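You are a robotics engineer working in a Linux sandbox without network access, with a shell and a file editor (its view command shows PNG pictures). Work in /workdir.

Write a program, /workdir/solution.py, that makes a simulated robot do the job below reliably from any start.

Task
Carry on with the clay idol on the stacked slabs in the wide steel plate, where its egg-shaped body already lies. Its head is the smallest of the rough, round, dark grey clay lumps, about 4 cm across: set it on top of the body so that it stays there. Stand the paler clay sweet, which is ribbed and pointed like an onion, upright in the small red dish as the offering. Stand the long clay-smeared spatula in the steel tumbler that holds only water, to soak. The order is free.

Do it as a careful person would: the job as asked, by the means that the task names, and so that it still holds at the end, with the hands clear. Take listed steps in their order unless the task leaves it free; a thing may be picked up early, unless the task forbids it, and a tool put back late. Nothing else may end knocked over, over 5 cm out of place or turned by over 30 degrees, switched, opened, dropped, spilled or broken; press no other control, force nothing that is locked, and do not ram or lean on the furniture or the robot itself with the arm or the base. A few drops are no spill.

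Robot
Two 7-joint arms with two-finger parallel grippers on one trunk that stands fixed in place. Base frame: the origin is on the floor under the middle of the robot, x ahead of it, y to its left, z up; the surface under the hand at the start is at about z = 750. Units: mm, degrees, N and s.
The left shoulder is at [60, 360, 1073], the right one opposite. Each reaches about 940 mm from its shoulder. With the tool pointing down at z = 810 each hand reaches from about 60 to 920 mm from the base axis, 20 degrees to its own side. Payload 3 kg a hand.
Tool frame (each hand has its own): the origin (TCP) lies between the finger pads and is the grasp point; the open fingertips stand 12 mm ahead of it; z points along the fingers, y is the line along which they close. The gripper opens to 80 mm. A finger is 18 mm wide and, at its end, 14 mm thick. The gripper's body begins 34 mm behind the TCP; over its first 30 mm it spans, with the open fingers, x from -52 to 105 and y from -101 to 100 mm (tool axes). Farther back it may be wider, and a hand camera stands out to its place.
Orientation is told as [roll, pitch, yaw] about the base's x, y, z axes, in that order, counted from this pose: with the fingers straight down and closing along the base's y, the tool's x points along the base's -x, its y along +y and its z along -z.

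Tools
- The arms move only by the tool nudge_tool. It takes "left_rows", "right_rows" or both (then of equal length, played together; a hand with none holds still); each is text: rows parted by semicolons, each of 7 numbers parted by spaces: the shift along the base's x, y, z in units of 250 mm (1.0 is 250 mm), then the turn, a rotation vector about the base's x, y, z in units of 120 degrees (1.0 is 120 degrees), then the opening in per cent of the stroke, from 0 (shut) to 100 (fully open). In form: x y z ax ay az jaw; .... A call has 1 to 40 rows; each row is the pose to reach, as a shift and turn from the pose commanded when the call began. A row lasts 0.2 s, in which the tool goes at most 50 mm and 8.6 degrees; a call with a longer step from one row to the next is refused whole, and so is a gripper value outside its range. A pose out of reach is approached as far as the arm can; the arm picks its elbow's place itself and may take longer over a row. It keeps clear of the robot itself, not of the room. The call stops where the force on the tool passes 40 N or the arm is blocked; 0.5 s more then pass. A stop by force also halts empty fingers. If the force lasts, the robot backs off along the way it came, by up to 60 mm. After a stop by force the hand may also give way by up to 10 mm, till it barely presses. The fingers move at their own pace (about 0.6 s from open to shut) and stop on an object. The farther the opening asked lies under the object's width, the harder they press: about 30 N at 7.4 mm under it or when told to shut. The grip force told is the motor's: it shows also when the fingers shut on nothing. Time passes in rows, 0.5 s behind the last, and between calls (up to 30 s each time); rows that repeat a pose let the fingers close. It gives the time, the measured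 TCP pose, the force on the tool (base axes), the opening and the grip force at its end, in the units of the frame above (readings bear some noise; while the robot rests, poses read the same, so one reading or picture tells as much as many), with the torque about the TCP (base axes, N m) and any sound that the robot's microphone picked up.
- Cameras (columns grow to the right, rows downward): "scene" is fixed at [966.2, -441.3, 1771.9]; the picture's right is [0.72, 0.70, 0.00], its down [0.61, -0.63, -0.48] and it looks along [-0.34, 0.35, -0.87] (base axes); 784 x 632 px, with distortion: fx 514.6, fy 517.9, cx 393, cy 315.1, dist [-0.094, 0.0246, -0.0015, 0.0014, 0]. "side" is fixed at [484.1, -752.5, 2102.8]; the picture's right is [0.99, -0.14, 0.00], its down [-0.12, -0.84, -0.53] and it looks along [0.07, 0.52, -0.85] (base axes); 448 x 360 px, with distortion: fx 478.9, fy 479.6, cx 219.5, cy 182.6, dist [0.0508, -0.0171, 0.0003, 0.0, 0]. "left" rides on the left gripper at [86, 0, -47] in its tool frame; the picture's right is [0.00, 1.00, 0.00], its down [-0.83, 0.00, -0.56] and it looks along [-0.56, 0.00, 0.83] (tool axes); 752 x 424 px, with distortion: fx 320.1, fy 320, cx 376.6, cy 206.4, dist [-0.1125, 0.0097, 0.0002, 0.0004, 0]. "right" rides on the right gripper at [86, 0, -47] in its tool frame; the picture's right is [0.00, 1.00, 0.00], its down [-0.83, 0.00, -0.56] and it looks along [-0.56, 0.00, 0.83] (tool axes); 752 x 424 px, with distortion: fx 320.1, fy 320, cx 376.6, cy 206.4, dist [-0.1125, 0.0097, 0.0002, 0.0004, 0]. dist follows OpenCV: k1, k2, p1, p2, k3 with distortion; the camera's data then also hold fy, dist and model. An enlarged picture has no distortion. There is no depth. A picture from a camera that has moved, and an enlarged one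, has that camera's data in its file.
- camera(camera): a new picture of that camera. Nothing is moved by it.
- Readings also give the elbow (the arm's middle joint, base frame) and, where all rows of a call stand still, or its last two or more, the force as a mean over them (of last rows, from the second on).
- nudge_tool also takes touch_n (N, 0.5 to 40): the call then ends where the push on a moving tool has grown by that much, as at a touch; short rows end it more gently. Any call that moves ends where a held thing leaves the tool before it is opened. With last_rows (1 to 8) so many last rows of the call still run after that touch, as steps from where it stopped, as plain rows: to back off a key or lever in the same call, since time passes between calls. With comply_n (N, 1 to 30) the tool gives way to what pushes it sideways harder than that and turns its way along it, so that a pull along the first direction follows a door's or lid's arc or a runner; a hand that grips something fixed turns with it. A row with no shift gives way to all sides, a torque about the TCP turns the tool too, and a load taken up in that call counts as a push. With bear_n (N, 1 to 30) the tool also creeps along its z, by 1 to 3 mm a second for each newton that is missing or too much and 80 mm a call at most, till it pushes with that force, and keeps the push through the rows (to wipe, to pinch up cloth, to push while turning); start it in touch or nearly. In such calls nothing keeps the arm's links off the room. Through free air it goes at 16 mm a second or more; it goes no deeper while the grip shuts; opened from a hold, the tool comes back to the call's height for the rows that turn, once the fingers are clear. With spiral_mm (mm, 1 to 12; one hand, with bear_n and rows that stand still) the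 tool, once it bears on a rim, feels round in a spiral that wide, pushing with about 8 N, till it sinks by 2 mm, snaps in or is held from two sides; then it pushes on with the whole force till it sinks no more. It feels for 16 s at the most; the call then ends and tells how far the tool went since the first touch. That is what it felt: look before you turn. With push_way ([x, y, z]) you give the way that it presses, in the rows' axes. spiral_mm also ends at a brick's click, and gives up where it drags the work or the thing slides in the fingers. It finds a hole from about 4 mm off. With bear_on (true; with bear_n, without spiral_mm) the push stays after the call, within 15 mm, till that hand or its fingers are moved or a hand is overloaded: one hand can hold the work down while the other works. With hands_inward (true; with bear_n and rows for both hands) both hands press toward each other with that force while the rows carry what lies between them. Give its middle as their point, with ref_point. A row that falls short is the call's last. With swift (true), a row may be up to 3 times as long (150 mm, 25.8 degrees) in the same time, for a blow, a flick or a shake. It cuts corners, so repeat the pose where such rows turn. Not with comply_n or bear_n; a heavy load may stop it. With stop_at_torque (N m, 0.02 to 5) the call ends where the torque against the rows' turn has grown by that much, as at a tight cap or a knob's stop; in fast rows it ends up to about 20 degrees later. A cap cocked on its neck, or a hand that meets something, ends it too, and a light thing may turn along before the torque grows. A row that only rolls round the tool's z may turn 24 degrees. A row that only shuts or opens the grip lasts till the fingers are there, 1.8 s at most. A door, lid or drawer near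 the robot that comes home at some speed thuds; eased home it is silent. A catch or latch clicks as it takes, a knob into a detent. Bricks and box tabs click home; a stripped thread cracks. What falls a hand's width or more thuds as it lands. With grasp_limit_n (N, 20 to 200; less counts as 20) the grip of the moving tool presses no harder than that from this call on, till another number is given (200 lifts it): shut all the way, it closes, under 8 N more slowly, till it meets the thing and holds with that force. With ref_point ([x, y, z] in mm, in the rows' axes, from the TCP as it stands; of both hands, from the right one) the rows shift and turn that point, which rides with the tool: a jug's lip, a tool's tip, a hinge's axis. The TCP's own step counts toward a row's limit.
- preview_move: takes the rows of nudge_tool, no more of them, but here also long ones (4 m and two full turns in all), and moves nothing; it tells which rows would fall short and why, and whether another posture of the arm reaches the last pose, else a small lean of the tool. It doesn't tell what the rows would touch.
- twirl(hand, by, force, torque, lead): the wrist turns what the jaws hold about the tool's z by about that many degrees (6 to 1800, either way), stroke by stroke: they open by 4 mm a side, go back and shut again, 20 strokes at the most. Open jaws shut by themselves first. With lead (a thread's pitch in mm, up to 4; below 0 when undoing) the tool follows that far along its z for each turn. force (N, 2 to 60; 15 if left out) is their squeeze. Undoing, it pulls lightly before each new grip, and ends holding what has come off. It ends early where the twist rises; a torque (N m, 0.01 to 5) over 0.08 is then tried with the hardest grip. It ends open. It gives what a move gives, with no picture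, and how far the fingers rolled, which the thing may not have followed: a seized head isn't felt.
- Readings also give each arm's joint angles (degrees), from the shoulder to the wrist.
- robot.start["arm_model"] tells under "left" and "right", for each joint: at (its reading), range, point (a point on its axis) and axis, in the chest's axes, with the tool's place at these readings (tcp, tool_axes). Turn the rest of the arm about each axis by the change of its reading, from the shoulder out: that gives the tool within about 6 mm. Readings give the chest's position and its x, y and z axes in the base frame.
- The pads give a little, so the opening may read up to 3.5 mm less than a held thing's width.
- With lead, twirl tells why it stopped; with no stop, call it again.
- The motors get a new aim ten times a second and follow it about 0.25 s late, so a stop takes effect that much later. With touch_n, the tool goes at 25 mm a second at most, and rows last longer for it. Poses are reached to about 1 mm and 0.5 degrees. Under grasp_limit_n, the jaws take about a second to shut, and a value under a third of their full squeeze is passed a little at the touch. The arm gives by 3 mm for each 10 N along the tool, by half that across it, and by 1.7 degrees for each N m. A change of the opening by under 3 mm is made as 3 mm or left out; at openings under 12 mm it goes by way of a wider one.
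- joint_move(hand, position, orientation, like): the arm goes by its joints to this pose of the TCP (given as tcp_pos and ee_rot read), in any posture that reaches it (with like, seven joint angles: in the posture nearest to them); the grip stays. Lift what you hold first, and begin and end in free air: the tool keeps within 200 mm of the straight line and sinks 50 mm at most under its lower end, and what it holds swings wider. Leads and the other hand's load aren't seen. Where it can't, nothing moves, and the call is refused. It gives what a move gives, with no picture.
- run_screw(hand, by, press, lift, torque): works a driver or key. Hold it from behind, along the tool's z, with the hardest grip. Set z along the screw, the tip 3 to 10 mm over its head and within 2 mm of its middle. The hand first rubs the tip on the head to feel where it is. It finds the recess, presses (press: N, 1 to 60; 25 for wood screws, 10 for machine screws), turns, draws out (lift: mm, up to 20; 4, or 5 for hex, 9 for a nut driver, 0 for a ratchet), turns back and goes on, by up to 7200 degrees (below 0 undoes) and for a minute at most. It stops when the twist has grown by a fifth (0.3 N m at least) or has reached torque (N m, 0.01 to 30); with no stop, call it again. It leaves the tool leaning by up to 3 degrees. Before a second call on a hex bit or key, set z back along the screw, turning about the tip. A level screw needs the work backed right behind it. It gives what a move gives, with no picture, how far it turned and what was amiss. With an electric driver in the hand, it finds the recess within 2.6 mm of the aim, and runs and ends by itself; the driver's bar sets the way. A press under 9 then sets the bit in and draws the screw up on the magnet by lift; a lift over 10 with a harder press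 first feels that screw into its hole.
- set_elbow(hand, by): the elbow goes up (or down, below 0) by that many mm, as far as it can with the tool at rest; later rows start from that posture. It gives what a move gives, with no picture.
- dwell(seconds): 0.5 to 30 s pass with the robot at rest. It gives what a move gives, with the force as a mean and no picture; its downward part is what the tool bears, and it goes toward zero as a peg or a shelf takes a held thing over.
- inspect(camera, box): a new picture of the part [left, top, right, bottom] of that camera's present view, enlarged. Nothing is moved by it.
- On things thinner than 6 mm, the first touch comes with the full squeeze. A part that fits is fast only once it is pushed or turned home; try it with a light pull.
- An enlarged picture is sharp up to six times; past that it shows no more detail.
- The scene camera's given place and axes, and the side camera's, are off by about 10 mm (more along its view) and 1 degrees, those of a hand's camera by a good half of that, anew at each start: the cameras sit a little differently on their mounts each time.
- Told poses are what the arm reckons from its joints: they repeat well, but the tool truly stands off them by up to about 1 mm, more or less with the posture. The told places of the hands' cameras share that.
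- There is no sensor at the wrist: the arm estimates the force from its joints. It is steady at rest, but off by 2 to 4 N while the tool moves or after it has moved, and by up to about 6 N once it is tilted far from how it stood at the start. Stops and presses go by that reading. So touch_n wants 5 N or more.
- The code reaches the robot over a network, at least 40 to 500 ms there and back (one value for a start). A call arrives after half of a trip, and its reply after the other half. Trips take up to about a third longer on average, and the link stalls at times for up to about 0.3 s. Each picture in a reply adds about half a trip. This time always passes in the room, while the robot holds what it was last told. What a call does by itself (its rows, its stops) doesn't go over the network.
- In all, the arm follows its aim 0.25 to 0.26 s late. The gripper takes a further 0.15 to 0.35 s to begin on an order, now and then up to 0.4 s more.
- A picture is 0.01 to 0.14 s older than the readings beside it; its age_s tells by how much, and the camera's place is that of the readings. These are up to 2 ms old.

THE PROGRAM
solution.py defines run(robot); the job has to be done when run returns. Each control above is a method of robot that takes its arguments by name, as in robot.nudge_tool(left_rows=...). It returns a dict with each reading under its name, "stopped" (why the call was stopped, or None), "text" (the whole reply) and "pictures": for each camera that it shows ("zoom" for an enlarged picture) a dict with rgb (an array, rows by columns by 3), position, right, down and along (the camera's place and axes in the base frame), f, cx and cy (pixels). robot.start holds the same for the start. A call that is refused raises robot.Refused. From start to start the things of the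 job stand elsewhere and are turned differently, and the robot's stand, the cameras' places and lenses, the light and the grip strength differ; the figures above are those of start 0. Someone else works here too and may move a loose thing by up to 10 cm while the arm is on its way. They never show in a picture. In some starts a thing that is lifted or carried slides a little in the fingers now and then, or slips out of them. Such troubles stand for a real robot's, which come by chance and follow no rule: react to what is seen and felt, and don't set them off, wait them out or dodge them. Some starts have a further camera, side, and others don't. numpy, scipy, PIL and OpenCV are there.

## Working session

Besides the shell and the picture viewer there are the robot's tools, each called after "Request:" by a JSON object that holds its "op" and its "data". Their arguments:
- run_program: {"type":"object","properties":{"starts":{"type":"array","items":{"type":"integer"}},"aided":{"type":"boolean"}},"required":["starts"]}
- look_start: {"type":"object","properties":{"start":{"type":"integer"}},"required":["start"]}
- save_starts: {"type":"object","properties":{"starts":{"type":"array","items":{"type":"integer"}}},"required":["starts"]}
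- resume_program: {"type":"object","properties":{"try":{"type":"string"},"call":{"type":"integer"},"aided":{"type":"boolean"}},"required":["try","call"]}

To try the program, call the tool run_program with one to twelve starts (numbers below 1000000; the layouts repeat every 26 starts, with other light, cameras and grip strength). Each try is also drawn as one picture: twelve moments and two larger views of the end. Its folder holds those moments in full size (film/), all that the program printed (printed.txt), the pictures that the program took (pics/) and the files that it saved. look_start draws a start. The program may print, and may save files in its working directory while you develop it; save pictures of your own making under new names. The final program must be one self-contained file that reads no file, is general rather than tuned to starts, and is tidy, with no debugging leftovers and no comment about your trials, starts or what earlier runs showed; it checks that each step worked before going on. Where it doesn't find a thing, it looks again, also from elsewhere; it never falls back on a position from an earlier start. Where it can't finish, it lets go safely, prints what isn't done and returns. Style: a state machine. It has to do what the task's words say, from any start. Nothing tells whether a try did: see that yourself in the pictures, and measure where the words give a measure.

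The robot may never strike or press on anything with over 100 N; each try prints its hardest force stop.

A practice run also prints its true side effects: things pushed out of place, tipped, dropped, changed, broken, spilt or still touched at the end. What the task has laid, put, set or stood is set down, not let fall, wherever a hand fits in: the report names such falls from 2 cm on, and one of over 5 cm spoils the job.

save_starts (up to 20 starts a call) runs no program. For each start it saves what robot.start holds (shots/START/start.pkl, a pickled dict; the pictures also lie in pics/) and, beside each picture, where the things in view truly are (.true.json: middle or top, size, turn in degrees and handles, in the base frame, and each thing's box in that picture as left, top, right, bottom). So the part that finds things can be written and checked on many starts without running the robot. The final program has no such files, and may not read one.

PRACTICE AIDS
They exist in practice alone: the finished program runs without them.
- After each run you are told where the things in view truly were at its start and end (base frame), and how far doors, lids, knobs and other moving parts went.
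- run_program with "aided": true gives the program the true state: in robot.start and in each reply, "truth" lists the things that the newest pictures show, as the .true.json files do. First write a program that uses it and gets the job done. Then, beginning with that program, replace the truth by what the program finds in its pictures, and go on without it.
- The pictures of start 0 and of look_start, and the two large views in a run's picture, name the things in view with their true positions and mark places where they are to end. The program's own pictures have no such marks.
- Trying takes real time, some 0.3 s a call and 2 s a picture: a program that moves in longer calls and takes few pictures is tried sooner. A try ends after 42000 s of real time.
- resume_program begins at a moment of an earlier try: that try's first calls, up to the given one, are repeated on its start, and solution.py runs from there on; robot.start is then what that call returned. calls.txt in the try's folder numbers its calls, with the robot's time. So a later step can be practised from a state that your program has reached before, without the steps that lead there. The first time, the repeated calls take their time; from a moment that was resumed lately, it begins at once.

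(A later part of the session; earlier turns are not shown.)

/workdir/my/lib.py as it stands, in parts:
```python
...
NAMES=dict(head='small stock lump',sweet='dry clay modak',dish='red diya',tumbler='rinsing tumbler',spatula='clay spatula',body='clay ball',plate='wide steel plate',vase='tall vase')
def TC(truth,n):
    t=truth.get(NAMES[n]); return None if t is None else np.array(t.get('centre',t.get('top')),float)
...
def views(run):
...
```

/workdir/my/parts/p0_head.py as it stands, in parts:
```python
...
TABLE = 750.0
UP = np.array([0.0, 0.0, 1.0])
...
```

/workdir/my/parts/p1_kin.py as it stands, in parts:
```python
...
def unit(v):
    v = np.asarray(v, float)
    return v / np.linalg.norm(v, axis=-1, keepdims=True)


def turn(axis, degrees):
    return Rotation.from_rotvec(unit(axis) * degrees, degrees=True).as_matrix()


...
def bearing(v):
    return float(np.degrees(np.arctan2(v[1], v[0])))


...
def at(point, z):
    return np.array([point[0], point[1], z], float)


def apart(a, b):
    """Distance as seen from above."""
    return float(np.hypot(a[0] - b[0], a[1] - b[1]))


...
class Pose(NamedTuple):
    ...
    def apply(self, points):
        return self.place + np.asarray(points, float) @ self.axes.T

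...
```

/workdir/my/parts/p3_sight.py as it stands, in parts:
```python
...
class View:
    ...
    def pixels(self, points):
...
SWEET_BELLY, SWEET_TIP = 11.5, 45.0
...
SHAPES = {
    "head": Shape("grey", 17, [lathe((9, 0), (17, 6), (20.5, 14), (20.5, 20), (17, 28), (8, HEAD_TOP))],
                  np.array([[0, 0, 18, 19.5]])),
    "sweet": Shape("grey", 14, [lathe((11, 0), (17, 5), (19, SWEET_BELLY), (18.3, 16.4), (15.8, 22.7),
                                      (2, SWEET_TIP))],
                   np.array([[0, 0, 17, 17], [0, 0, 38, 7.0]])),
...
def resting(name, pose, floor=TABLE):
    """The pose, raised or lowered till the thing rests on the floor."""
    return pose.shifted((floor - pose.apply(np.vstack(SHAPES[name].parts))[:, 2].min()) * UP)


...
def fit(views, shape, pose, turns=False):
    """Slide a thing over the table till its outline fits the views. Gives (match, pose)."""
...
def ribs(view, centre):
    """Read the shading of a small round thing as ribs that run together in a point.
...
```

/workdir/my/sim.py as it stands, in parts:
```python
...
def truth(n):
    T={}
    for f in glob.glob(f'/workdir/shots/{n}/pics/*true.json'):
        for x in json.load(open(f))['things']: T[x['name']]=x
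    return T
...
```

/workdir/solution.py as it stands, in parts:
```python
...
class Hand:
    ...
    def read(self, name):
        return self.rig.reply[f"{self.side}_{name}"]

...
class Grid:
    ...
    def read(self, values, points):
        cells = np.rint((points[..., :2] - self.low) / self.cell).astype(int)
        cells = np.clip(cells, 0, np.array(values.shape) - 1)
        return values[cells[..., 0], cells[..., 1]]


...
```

```bash
cd /workdir; cat my/parts/p6_job.py; cat my/dev.py; cat my/ed.py; cat my/rep.py
```

```text
# --------------------------------------------------------------------------- the state machine

class Plan(NamedTuple):
    errand: Errand
    hand: Hand
    grasp: Way
    purpose: str                         # a relay only lays the thing where it can be taken better


class Job:
    """Each state is a method that gives the next state; a setback leads to `recover`."""

    TRIES = 7                            # for each errand
    SETBACKS = 20                        # in all

    def __init__(self, robot):
        self.rig = Rig(robot)
        self.scene = Scene(self.rig)
        self.errands = [kind(self.scene) for kind in (SweetErrand, HeadErrand, SpatulaErrand)]
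        self.done = []
        self.count = Counter()
        self.plan = None
        self.failed = []                 # plans that met with a setback
        self.grip = self.grasped_at = None

    def run(self):
        state = self.calibrate
        while state:
            try:
                state = state()
            except (Setback, self.rig.robot.Refused) as setback:
                print(f"setback in {state.__name__}: {setback}")
                self.count["setbacks"] += 1
                if self.count["setbacks"] < self.SETBACKS:
                    state = self.recover
                else:
                    state = self.give_up if self.count["setbacks"] == self.SETBACKS else self.finish

    def open_errands(self):
        return [errand for errand in self.errands
                if errand not in self.done and self.count[errand.name] < self.TRIES]

    # finding and planning

    def calibrate(self):
        for hand in self.rig.hands:
            if hand.mount is None:
                self.scene.calibrate(hand)
        return self.survey

    def survey(self):
        wanted = {name for errand in self.open_errands() for name in (errand.name, errand.needs)}
        self.scene.survey(wanted)
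        return self.seek

    def seek(self):
        """A thing that has left the fingers and is not on the table may lie at or near its place."""
        known = self.scene.known()
        for errand in self.open_errands():
            if self.count[errand.name] and errand.name not in known and errand.needs in known:
                if errand.is_done():
                    self.done.append(errand)
                else:
                    errand.seek()
        return self.choose

    def find_target(self):
        """With the thing in the hand, look for its place once more."""
        return self.deliver if self.plan.errand.find_place() else self.lay_down

    def choose(self):
        """Take up the first errand that can be done now; the spatula, which stands tall, comes last."""
        self.done += [errand for errand in self.open_errands() if errand.seems_done()]
        if not self.open_errands():
            return self.review
        for errand in self.open_errands():
            if self.scene.known() >= {errand.name, errand.needs}:
                errand.prepare()
                for purpose in errand.purposes():
                    self.plan = self.find_plan(errand, purpose)
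                    if self.plan:
                        return self.approach
        self.count["searches"] += 1
        return self.survey if self.count["searches"] < 3 else self.review

    def find_plan(self, errand, purpose):
        """A hand and a grasp from which that hand also gets the thing to its place."""
        failed = [plan for plan in self.failed if plan.errand is errand and plan.purpose == purpose]
        grasps = [Way(way.cost + 2 * sum(alike(way, plan.grasp) for plan in failed), way.poses)
                  for way in errand.ways(purpose)]
        hands = self.rig.nearest_first(errand.midway(purpose))
        for hand in sorted(hands, key=lambda hand: sum(plan.hand is hand for plan in failed) // 2):
            tried = []
            for grasp, _ in hand.rank(grasps, errand.around_it(purpose)._replace(beside=PARKED)):
                tool = grasp.poses[-1]
                kind = np.r_[tool.axes[2], (tool.place - errand.pose.place) @ tool.axes / 100]
                if all(np.abs(kind - other).max() > 0.02 for other in tried):
                    if self.can_follow_up(errand, hand, tool, purpose):
                        return Plan(errand, hand, grasp, purpose)
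                    tried.append(kind)
                if len(tried) >= 10:
                    break
        return None

    def can_follow_up(self, errand, hand, tool, purpose):
        grip = tool.inverse() @ errand.pose
        setting = Setting(errand.least_width + 12, errand.load(grip), PARKED, (errand.name,), spare=3.0)
        if purpose == "deliver":
            return hand.can_do(errand.deliveries(grip, tool), setting._replace(target=(errand.target,)))
        return purpose != "relay" or hand.can_do(errand.resting_places(grip, tool), setting)

    # an errand

    def approach(self):
        """Go down around the thing, checking on the way that nothing has been moved."""
        errand, hand, grasp, purpose = self.plan
        setting = errand.around_it(purpose)
        planned = errand.pose
        hand.glide(opening=setting.opening)
        hand.go([grasp], setting)
        for stage in (1, 2):
            view = hand.look()
            self.scene.watch_neighbours(view, errand.name)
            if not errand.follow(view):
                raise Setback(f"the {errand.name} is not where it was")
            poses = [errand.pose @ planned.inverse() @ pose for pose in grasp.poses[stage:]]
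            if not hand.can_glide(poses, setting):
                raise Setback(f"the way to the {errand.name} is not free")
            hand.creep(poses[0])
        self.count[errand.name] += 1
        return {"straighten": self.straighten, "push": self.push}.get(purpose, self.grasp)

    def push(self):
        errand, hand, way, _ = self.plan
        hand.creep(hand.pose.shifted(way.poses[-1].place - way.poses[-2].place))
        hand.withdraw(40)
        self.plan = None
        return self.survey

    def straighten(self):
        errand, hand = self.plan[:2]
        errand.straighten(hand)
        hand.withdraw(40)
        return self.verify

    def grasp(self):
        errand, hand = self.plan[:2]
        errand.close(hand)
        if not errand.is_held(hand):
            raise Setback(f"the fingers did not get the {errand.name}")
        self.grip = hand.pose.inverse() @ errand.pose
        self.grip.place[1] -= (self.grip.apply(SHAPES[errand.name].balls[0, :3]))[1]
        self.grasped_at = hand.pose
        hand.load = errand.load(self.grip)
        self.scene.forget(errand.name)
        self.count["mishaps in hand"] = 0
        hand.move(hand.pose.shifted(12 * UP), pace=6)
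        hand.withdraw(30)
        if self.plan.purpose == "relay":
            return self.lay_down
        return self.find_target if errand.carried_blind else self.deliver

    def deliver(self):
        errand, hand = self.plan[:2]
        way = hand.go(errand.deliveries(self.grip, self.grasped_at), Setting(target=(errand.target,)))
        if not errand.is_held(hand):
            raise Setback(f"the {errand.name} has slipped out")
        errand.set_down(hand, way, self.grip)
        hand.withdraw(0)
        return self.verify

    def lay_down(self):
        errand, hand = self.plan[:2]
        way = hand.go(errand.resting_places(self.grip, self.grasped_at))
        hand.creep(way.poses[1])
        errand.lower(hand, way.poses[2], early=16)
        errand.let_go(hand)
        self.scene.note(errand.name, hand.pose @ self.grip)
        hand.withdraw(40)
        self.plan = None
        return self.survey

    def verify(self):
        errand, self.plan = self.plan.errand, None
        self.rig.call("dwell", seconds=2)
        if not errand.is_done():
            raise Setback(errand.duty)
        self.done.append(errand)
        return self.choose

    # trouble and the end

    def recover(self):
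        """Get the hands into free air. A thing still held is tried twice more, then laid down."""
        for hand in self.rig.hands:
            hand.pose = hand.measured()
        if self.plan:
            errand, hand = self.plan[:2]
            if not any(plan is self.plan for plan in self.failed):
                self.failed.append(self.plan)
            if len(hand.load) and errand.is_held(hand):
                self.count["mishaps in hand"] += 1
                hand.withdraw(0)
                again = self.count["mishaps in hand"] < 3 and self.plan.purpose == "deliver"
                return self.find_target if again else self.lay_down
            hand.load = NO_LOAD
            hand.glide(opening=errand.opening)
            hand.withdraw(30)
            self.plan = None
        self.rig.call("dwell", seconds=2)
        return self.calibrate

    def review(self):
        """What was done earlier has to hold still."""
        self.count["reviews"] += 1
        for errand in self.done[:-1] if self.count["reviews"] < 3 else ():
            if not errand.is_done():
                self.done.remove(errand)
                raise Setback(errand.duty)
        return self.finish

    def give_up(self):
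        """Lay what is still held on a free spot."""
        if self.plan and len(self.plan.hand.load):
            self.plan.hand.pose = self.plan.hand.measured()
            self.plan.hand.withdraw(0)
            self.lay_down()
        return self.finish

    def finish(self):
        """Leave the hands empty and clear, and tell what is not done."""
        for hand in self.rig.hands:
            try:
                hand.pose = hand.measured()
                if len(hand.load):
                    hand.glide(hand.pose.at_height(TABLE + 14), pace=5, touch_n=5)
                    self.plan.errand.let_go(hand)
                hand.withdraw(0)
                hand.park()
            except (Setback, self.rig.robot.Refused) as setback:
                print(f"setback in finish: {setback}")
        for errand in self.errands:
            if errand not in self.done:
                print(f"not done: {errand.duty}")
        return None


def run(robot):
    Job(robot).run()


# ---- dev hooks
import sys, pickle, traceback, time
HELD=[None,None]; TRUTH={}; SH=[]; ST=['']
NAMES=dict(head='small stock lump',sweet='dry clay modak',dish='red diya',tumbler='rinsing tumbler',spatula='clay spatula',body='clay ball',plate='wide steel plate',vase='tall vase')
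def _c(t): return np.array(t.get('centre',t.get('top')),float)
def take_truth(r,rig=None):
    for x in r.get('truth') or []:
        o=TRUTH.get(x['name']); TRUTH[x['name']]=x
        if o and x['name'] in NAMES.values() and not (rig and any(len(h.load) for h in rig.hands) and x['name']==NAMES.get(HELD[0])) and np.linalg.norm(_c(o)-_c(x))>3: print('      T',x['name'],_c(o),'->',_c(x),x.get('yaw'),x.get('tilt'))
def _call(self,control,**a):
    r=getattr(self.robot,control)(**a); self.reply={**self.reply,**r}; take_truth(r,self)
    if control in('joint_move','nudge_tool'):
        h=a.get('hand') or ('left' if 'left_rows' in a else 'right')
        extra={k:v for k,v in a.items() if k in('touch_n','grasp_limit_n')}
        print('%.1f'%r['t'],control[:5],h,r[h+'_tcp_pos'],r[h+'_ee_rot'],'F',r[h+'_contact_force'],'w',r[h+'_width'],r[h+'_grip_force'],extra or '',('STOP '+r['stopped'][:150]) if r['stopped'] else '', np.round(r[h+'_joint angles']).astype(int) if control=='joint_move' else '')
    for hand in self.hands:
        if len(hand.load) and HELD[0] and any(x['name']==NAMES[HELD[0]] for x in r.get('truth') or []):
            p=hand.measured().inverse().apply(_t(HELD[0]))
            if HELD[1] is None or np.linalg.norm(p-HELD[1])>2.5: print('      INHAND',HELD[0],p.round(1),'' if HELD[1] is None else 'SLID'); HELD[1]=p
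    if 'sound' in r.get('text','').lower() or 'thud' in r.get('text',''): print('   SOUND',r['text'][-200:].replace('\n',' '))
    return r['stopped']
Rig.call=_call
_view=Hand.view
def view_(self,picture):
    v=_view(self,picture); pic=dict(picture); pic['png']=cv2.imencode('.png',pic.pop('rgb')[:,:,::-1])[1]
    key='zoom' if sys._getframe(1).f_code.co_name=='zoom' else ''; f=sys._getframe(2); tag=[]
    while f and len(tag)<3: tag.append(f.f_code.co_name); f=f.f_back
    SH.append(dict(tag='<'.join(tag),zoom=key=='zoom',side=self.side,pic=pic,pose=tuple(v.tool),width=v.width,blockers=v.blockers,table=self.table,mount=self.mount,truth=dict(TRUTH),t=self.rig.reply['t'])); print('   pic',len(SH)-1,self.side,key,tag[0]); return v
Hand.view=view_
def _err(n,pose):
    t=TRUTH.get(NAMES[n])
    if not t: return ''
    if n=='spatula': return np.round([*(pose.apply([102,0,0])-_c(t))[:2],(bearing(pose.axes[:,0])-t['yaw']+180)%360-180],1)
    return np.round((pose.apply([0,0,22 if n=='sweet' else 0])-_c(t))[:2],1),round(tilt(pose.axes[:,2])),t.get('tilt')
_note=Scene.note
def note_(self,n,pose): _note(self,n,pose); print('   NOTE',n,pose.place.round(),'err',_err(n,pose))
Scene.note=note_
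def _log(name,show):
    f=globals()[name]
    def g(*a,**k):
        r=f(*a,**k); print('   ',name,show(r,*a)); return r
    globals()[name]=g
def _t(n): return _c(TRUTH[NAMES[n]]) if NAMES[n] in TRUTH else np.zeros(3)
_log('find_mount',lambda r,*a:(round(r[0],2),r[1].round(1))); _log('find_bounds',lambda r,*a:r); _log('find_plate',lambda r,*a:(round(r[0],2),(r[1]-_t('plate'))[:2].round()))
_log('find_vase',lambda r,*a:None if r is None else (r-_t('vase'))[:2].round()); _log('ribs',lambda r,*a:(round(r[0],3),r[1].round()))
_log('scan',lambda r,v,s,*a:([k for k in SHAPES if SHAPES[k] is s],[(round(m,2),*p.place[:2].round().astype(int).tolist()) for m,p in r]))
_log('find_summit',lambda r,*a:((r.top-at(_t('body'),0)).round(1),r.area,round(bearing(r.lengthwise))))
_log('find_again',lambda r,v,s:(round(r[0],2),r[1].round(1),'err',(s.top+r[1]-_t('body'))[:2].round(1)))
_log('find_change',lambda r,*a:(round(r[0],3),(r[1]-_t('head'))[:2].round())); _log('leaning_handle',lambda r,*a:round(r,2))
_log('rim_shine',lambda r,*a:round(r,2)); _log('find_slide',lambda r,a,b,g:(round(r[0],2),(r[1].apply([207,0,19])-g.apply([207,0,19])).round(1)))
for _n in('calibrate','seek','give_up','find_target','survey','choose','approach','straighten','push','grasp','deliver','lay_down','verify','recover','review','finish'):
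    def _w(f):
        def g(self):
            if f.__name__=='grasp': HELD[:]=[self.plan.errand.name,None]
            print('STATE',f.__name__,(self.plan.errand.name,self.plan.hand.side,self.plan.purpose) if self.plan else '','cpu %.0f'%time.process_time()); sys.stdout.flush(); return f(self)
        g.__name__=f.__name__; return g
    setattr(Job,_n,_w(getattr(Job,_n)))
def run(robot):
    out=sys.stdout; sys.stdout=open('log.txt','w')
    try: take_truth(robot.start); Job(robot).run()
    except Exception: traceback.print_exc(file=sys.stdout)
    finally:
        sys.stdout.close(); sys.stdout=out; pickle.dump(SH,open('shots.pkl','wb'))
        for l in open('log.txt'):
            if l.startswith(('setback','not done','Traceback')) or 'Error' in l: print(l.strip()[:110])
def sub(f,a,b,n=1):
    p='/workdir/my/parts/'+f if f[0]=='p' else '/workdir/my/'+f; s=open(p).read(); assert s.count(a)>=1,(f,a); open(p,'w').write(s.replace(a,b) if n==0 else s.replace(a,b,n))
def span(f,a,z,b):
    p='/workdir/my/parts/'+f if f[0]=='p' else '/workdir/my/'+f; s=open(p).read(); i=s.index(a); j=s.index(z,i) if z else len(s); open(p,'w').write(s[:i]+b+s[j:])
P0,P1,P2,P3,P4,P5,P6='p0_head.py p1_kin.py p2_hand.py p3_sight.py p4_scene.py p5_errands.py p6_job.py'.split()
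import sys,glob,re
for d in sorted(glob.glob(f'/workdir/runs/{sys.argv[1]}_start*'),key=lambda s:int(s.split('start')[1])):
    L=open(d+'/log.txt').read().split('\n'); o=[]; held=None
    for l in L:
        s=l.strip()
        if s.startswith('STATE approach'): m=re.findall(r"'(\w+)'",s); o.append('| %s:%s%s'%(m[0][:2],m[1][0],'' if m[2]=='deliver' else '*'+m[2][0]))
        elif s.startswith('setback'): o.append('!'+re.sub(r'stopped.*?hand\): ','',s[11:])[:42]+'!')
        elif s.startswith('rim_shine'): o.append('rim'+s[10:])
        elif s.startswith('find_slide'): o.append('sl'+re.sub(r'array|\s','',s[11:]))
        elif s.startswith('find_change'): o.append('ch'+re.sub(r'array|\s','',s[12:]))
        elif s.startswith('leaning_handle'): o.append('H'+s[15:])
        elif s.startswith('find_again'): o.append('ag'+s[12:16])
        elif s.startswith('find_mount'): o.append('m'+re.search(r'0\.\d+',s).group())
        elif s.startswith(('not done','Traceback')): o.append(s[:25])
    print(d.split('start')[1],' '.join(o))
```

```bash
cd /workdir; cat my/lib.py my/sh.py; ls runs | tail -40; awk 'length>110' my/parts/*.py | wc -l; python -m pyflakes --version; python -m pycodestyle --version
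```

```text
import sys; sys.path.insert(0,'/workdir/my')
import glob, os, time
from sh import *
for f in sorted(glob.glob('/workdir/my/parts/p[0-9]_*.py')): exec(compile(open(f).read(),f,'exec'))
MOUNT_AXES=np.array([[0,1,0],[-.8269,0,-.5623],[-.5623,0,.8269]])
def oldviews(run):
    V=[]
    for s in shots(run):
        p=s['pic']; A=np.array([p['right'],p['down'],p['along']]).T@MOUNT_AXES; tool=Pose(p['position']-A@LENS,A)
        own=finger_balls(s['width'])+[0,0,0,3]
        v=View(p,tool,s['width'],np.c_[tool.apply(own[:,:3]),own[:,3]],tab if s['zoom'] else None); tab=v.table
        v.tag,v.zoom,v.side,v.truth=s['tag'],s['zoom'],s['side'],s['truth']; V.append(v)
    for side in('left','right'):
        m=find_mount([v for v in V if v.side==side and not v.zoom and 'held' not in v.tag and v.width>50][:5])[1]
        for v in V:
            if v.side==side: v.seat(m)
    return V
NAMES=dict(head='small stock lump',sweet='dry clay modak',dish='red diya',tumbler='rinsing tumbler',spatula='clay spatula',body='clay ball',plate='wide steel plate',vase='tall vase')
def TC(truth,n):
    t=truth.get(NAMES[n]); return None if t is None else np.array(t.get('centre',t.get('top')),float)
def err(truth,n,pose):
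    c=TC(truth,n)
    if c is None: return None
    if n=='spatula': return np.round([*(pose.apply([102,0,0])-c)[:2],(bearing(pose.axes[:,0])-truth[NAMES[n]]['yaw']+180)%360-180],1)
    return np.round((pose.place-c)[:2],1)
def views(run):
    V=[]
    for s in shots(run):
        v=View(s['pic'],Pose(*s['pose']),s['width'],s['blockers'],s['table'])
        v.tag,v.zoom,v.side,v.truth,v.t=s['tag'],s['zoom'],s['side'],s['truth'],s['t']; v.mount=s.get('mount'); V.append(v)
    for side in('left','right'):
        m=V[-1].mount if 0 else next((v.mount for v in V if v.side==side and v.mount is not None),None)
        if m is None: m=find_mount([v for v in V[:5] if v.side==side and not v.zoom])[1]
        for v in V:
            if v.side==side: v.seat(m); v.m=m
    return V
import pickle, cv2, numpy as np, sys
def shots(run):
    S=pickle.load(open(f'/workdir/runs/{run}/shots.pkl','rb'))
    for s in S: s['pic']['rgb']=cv2.imdecode(s['pic']['png'],1)[:,:,::-1].copy()
    return S
def sheet(ims,cols,W,out='/workdir/my/a.png',labels=None):
    o=[]
    for k,i in enumerate(ims):
        i=np.ascontiguousarray(i)
        if i.dtype!=np.uint8: i=np.clip(i*(255 if i.max()<=1.01 else 1),0,255).astype(np.uint8)
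        if i.ndim==2: i=np.dstack([i]*3)
        i=cv2.resize(i[:,:,::-1],(W,int(i.shape[0]*W/i.shape[1])),interpolation=cv2.INTER_AREA if i.shape[1]>W else cv2.INTER_CUBIC)
        if labels: cv2.putText(i,str(labels[k]),(3,14),0,.45,(0,255,255),1)
        o.append(i)
    H=max(i.shape[0] for i in o); o=[np.pad(i,((0,H-i.shape[0]),(0,0),(0,0))) for i in o]
    while len(o)%cols: o.append(np.zeros_like(o[0]))
    cv2.imwrite(out,np.vstack([np.hstack(o[k:k+cols]) for k in range(0,len(o),cols)]))
if __name__=='__main__':
    S=shots(sys.argv[1]); S=[s for s in S if len(sys.argv)<5 or any(t in s['tag'] for t in sys.argv[4:])]
    sheet([s['pic']['rgb'] for s in S],int(sys.argv[2]),int(sys.argv[3]),labels=[s['tag'] for s in S])
012_start5
012_start6
012_start8
013_start9
014_start16
014_start2
014_start21
014_start3
014_start4
014_start6
014_start7
014_start8
015_start0
015_start1
015_start10
015_start12
015_start5
015_start9
016_start26
016_start27
016_start31
016_start35
016_start36
016_start37
016_start38
016_start39
016_start40
016_start41
017_start43
017_start44
017_start45
017_start46
017_start48
017_start49
017_start50
017_start51
018_start43
018_start45
018_start51
019_start45
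9
python3.13: No module named pyflakes
python3.13: No module named pycodestyle
```

```bash
cd /workdir; grep -H "NOTE sweet" runs/01[3-9]_start*/log.txt | grep -v "), 0, " | head -60
```

```text
runs/016_start37/log.txt:   NOTE sweet [371. -20. 775.] err (array([-1. ,  0.3]), 118, 113)
runs/016_start37/log.txt:   NOTE sweet [371. -21. 775.] err (array([-0.6, -0.1]), 118, 113)
runs/016_start37/log.txt:   NOTE sweet [397.  99. 759.] err (array([-10.3,  -9.7]), 43, 0)
runs/017_start45/log.txt:   NOTE sweet [547.  53. 775.] err (array([ 2. , -0.4]), 118, 113)
runs/017_start45/log.txt:   NOTE sweet [547.  55. 775.] err (array([1.8, 0.9]), 118, 113)
runs/017_start45/log.txt:   NOTE sweet [547.  55. 775.] err (array([2., 1.]), 118, 113)
runs/019_start45/log.txt:   NOTE sweet [545.  55. 775.] err (array([2.9, 1.1]), 118, 113)
runs/019_start45/log.txt:   NOTE sweet [543.  53. 775.] err (array([ 0.5, -0.6]), 118, 113)
runs/019_start45/log.txt:   NOTE sweet [543.  54. 775.] err (array([ 0.3, -0.3]), 118, 113)
runs/019_start45/log.txt:   NOTE sweet [460.  85. 775.] err (array([ 1.8, -0.5]), 118, 113)
runs/019_start45/log.txt:   NOTE sweet [457.  84. 775.] err (array([-1.1, -1.4]), 118, 113)
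runs/019_start45/log.txt:   NOTE sweet [372. 150. 760.] err (array([1.1, 0. ]), 48, 41)
runs/019_start45/log.txt:   NOTE sweet [377. 150. 775.] err (array([ 2.2, -0.9]), 118, 41)
runs/019_start45/log.txt:   NOTE sweet [377. 150. 775.] err (array([ 2.5, -0.3]), 118, 41)
runs/019_start45/log.txt:   NOTE sweet [375. 150. 764.] err (array([0.3, 0.9]), 63, 0)
runs/019_start45/log.txt:   NOTE sweet [459. 135. 775.] err (array([1.7, 0.4]), 118, 113)
runs/019_start45/log.txt:   NOTE sweet [458. 136. 775.] err (array([1.2, 1.2]), 118, 113)
runs/019_start45/log.txt:   NOTE sweet [457. 136. 775.] err (array([0.5, 1.2]), 118, 113)
runs/019_start45/log.txt:   NOTE sweet [372. 145. 762.] err (array([-17.9,   4.5]), 53, 0)
```

```bash
cd /workdir; cat > my/t11.py <<'EOF'
from lib import *
for d in sorted(glob.glob('/workdir/runs/01[6-9]_start*')):
    run=os.path.basename(d)
    V=views(run)
    for v in V:
        if v.zoom and 'examine' in v.tag:
            c=TC(v.truth,'sweet')
            if c is None: continue
            px=v.pixels(c)
            if np.abs(px-[376,212]).max()>90: continue
            dish=TC(v.truth,'dish')
            if apart(dish,c)<30: continue
            likeness,upright=fit([v],SHAPES['sweet'],Pose(at(c,TABLE)))
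            belly=upright.apply(SWEET_BELLY*UP); rough,tip=ribs(v,belly)
            sight=unit(v.eye-belly); astray=tip-(SWEET_TIP-SWEET_BELLY)*(UP-sight*sight[2])
            o=[]
            for angle in (41,118):
                o.append(max(fit([v],SHAPES['sweet'],resting('sweet',Pose(belly-14*(A:=turn(UP,bearing(astray)+yaw)@turn([0,1,0],angle))[:,2],A)),turns=True)[0] for yaw in (0,180)))
            print(run,v.truth[NAMES['sweet']].get('tilt'),'astray %.1f'%np.linalg.norm(astray),'up %.2f'%likeness,np.round(o,2))
EOF
python my/t11.py
```

```text
016_start26 0 astray 4.1 up 0.86 [0.87 0.81]
016_start27 0 astray 0.8 up 0.85 [0.88 0.81]
016_start27 0 astray 2.5 up 0.85 [0.87 0.81]
016_start31 0 astray 3.3 up 0.86 [0.87 0.83]
016_start35 0 astray 2.2 up 0.86 [0.87 0.81]
016_start35 0 astray 3.1 up 0.86 [0.86 0.81]
016_start36 0 astray 3.0 up 0.80 [0.83 0.76]
016_start37 0 astray 3.2 up 0.85 [0.88 0.82]
016_start37 113 astray 35.8 up 0.80 [0.92 0.93]
016_start37 0 astray 3.1 up 0.87 [0.87 0.82]
016_start38 0 astray 1.0 up 0.63 [0.65 0.58]
016_start39 0 astray 3.2 up 0.84 [0.87 0.81]
016_start40 0 astray 2.7 up 0.87 [0.87 0.83]
016_start41 0 astray 2.1 up 0.85 [0.86 0.82]
017_start43 0 astray 3.0 up 0.85 [0.88 0.81]
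017_start44 0 astray 3.9 up 0.86 [0.87 0.81]
017_start45 0 astray 1.7 up 0.88 [0.89 0.82]
017_start45 113 astray 39.9 up 0.69 [0.79 0.82]
017_start45 113 astray 32.5 up 0.73 [0.82 0.85]
017_start45 113 astray 32.3 up 0.73 [0.82 0.85]
017_start46 0 astray 4.1 up 0.85 [0.86 0.81]
017_start48 0 astray 1.9 up 0.83 [0.87 0.8 ]
017_start49 0 astray 3.5 up 0.86 [0.87 0.81]
017_start50 0 astray 3.5 up 0.85 [0.87 0.82]
017_start51 0 astray 3.1 up 0.86 [0.86 0.82]
018_start43 0 astray 2.9 up 0.85 [0.87 0.82]
018_start45 0 astray 3.2 up 0.87 [0.9  0.84]
018_start51 0 astray 1.3 up 0.85 [0.86 0.82]
018_start51 0 astray 1.9 up 0.85 [0.87 0.82]
019_start45 113 astray 25.2 up 0.78 [0.8  0.81]
019_start45 113 astray 36.1 up 0.82 [0.9  0.95]
019_start45 41 astray 26.1 up 0.79 [0.94 0.89]
019_start45 41 astray 26.6 up 0.77 [0.94 0.9 ]
019_start45 0 astray 2.2 up 0.87 [0.9  0.84]
019_start45 0 astray 3.5 up 0.87 [0.87 0.81]
019_start45 113 astray 15.9 up 0.83 [0.91 0.96]
019_start45 0 astray 1.7 up 0.87 [0.9  0.83]
```

```bash
cd /workdir; awk 'length>108 {print FILENAME": "FNR": "length": "$0}' my/parts/*.py; cat > my/unused.py <<'EOF'
import ast,re,collections
src=open('/workdir/solution.py').read().split('# ---- dev hooks')[0]
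t=ast.parse(src)
names=collections.Counter(re.findall(r'[A-Za-z_]\w*',src))
for n in ast.walk(t):
    if isinstance(n,(ast.FunctionDef,ast.ClassDef)) and names[n.name]<2: print('unused def',n.name)
    if isinstance(n,ast.Name) and isinstance(n.ctx,ast.Store) and names[n.id]<2: print('unused name',n.id)
    if isinstance(n,ast.Attribute) and isinstance(n.ctx,ast.Store) and names[n.attr]<2: print('unused attr',n.attr)
    if isinstance(n,ast.alias) and names[(n.asname or n.name)]<2: print('unused import',n.name)
    if isinstance(n,ast.FunctionDef):
        used={m.id for m in ast.walk(n) if isinstance(m,ast.Name) and isinstance(m.ctx,ast.Load)}
        for a in n.args.args:
            if a.arg not in used and a.arg!='self': print('unused arg',n.name,a.arg)
        for m in ast.walk(n):
            if isinstance(m,ast.Name) and isinstance(m.ctx,ast.Store) and m.id not in used and m.id!='_': print('unused local',n.name,m.id)
EOF
python my/unused.py
```

```text
my/parts/p2_hand.py: 79: 110:                           self.room.gaps(centres[:, bulky:], radii[bulky:], setting.ignore + setting.target)])
my/parts/p2_hand.py: 128: 109:             first, reached = self.chain.solve(np.vstack(seeds), stack([ways[k].poses[0] for k in which]), 24)
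my/parts/p3_sight.py: 209: 113:     [[(x, y, 7.2 + 0.096 * x + np.sqrt(49 - y * y)) for x in np.linspace(25, 90, 60)] for y in (-4, -2, 0, 2, 4)]
my/parts/p3_sight.py: 223: 109:                                 ((126, 2, 1), (134, 10, 2), (143, 13.5, 4), (205, 3, 18.5), (207, 1, 19))])],
my/parts/p3_sight.py: 412: 113:     answer = (disc(covered, PLATE_RADIUS - 25, PLATE_RADIUS) - disc(covered, PLATE_RADIUS + 4, PLATE_RADIUS + 25)
my/parts/p3_sight.py: 449: 111:     return max((np.abs(rays - slope * (out - 22)) < 12).mean(axis=1).max() for slope in np.arange(1.4, 3, 0.2))
my/parts/p4_scene.py: 25: 110:                     ways.append(Way(0.5 * rank + abs(slant - slants[0]) / 5, [Pose(eye - axes @ LENS, axes)]))
my/parts/p4_scene.py: 106: 109:             self.room.put("vase", [(*vase[:2], 80, TABLE + 430), (*vase[:2], 150, TABLE + 750, TABLE + 380)])
my/parts/p4_scene.py: 160: 114:                 for extra in (0, 60, 130) for way in viewing(at(point, TABLE), height + extra, (0, 10, -10, -20))]
my/parts/p4_scene.py: 222: 109:         if not (self.follow(view, name) or self.take_best(name, [view], self.poses[name].place, margin=0.1)):
my/parts/p4_scene.py: 258: 112:         self.room.put("idol", [(*(body.top + s * body.lengthwise)[:2], 23, body.top[2] + 2) for s in (-12, 12)])
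my/parts/p5_errands.py: 72: 113:             cost = 6 * ramp(room[-1], 100, 20) + 3 * ramp(self.room.clutter_gaps(path[-1], radii).min(), 30, -10)
my/parts/p5_errands.py: 75: 110:                 start = Pose(at(middle - behind * ahead - 10 * axes[:, 2], tips + fingertip_drop(axes)), axes)
my/parts/p5_errands.py: 127: 110:                         ways.append(Way(costs[k] + extra, [end.shifted(115 * UP), end.shifted(15 * UP), end]))
my/parts/p5_errands.py: 250: 112:             choices = [(abs(lean) / 10, bearing(axis) + yaw, lean) for lean in (0, 10, 20) for yaw in (-90, 90)]
my/parts/p5_errands.py: 274: 111:         return [(0, Pose(tool.place, turn(tool.axes[:, 1], angle) @ tool.axes)) for angle in range(-75, 76, 5)]
my/parts/p5_errands.py: 293: 110:                 ways.append(Way(0, [over.backed(35).at_height(SWING_FLOOR + 38), over.backed(35), over, end]))
my/parts/p5_errands.py: 301: 114:             if not hand.can_glide([pose.shifted(shift), way.poses[-1].shifted(shift)], Setting(target=("dish",))):
unused def __matmul__
unused arg set_down grip
unused arg set_down grip
unused arg deliveries tool
unused local push errand
```

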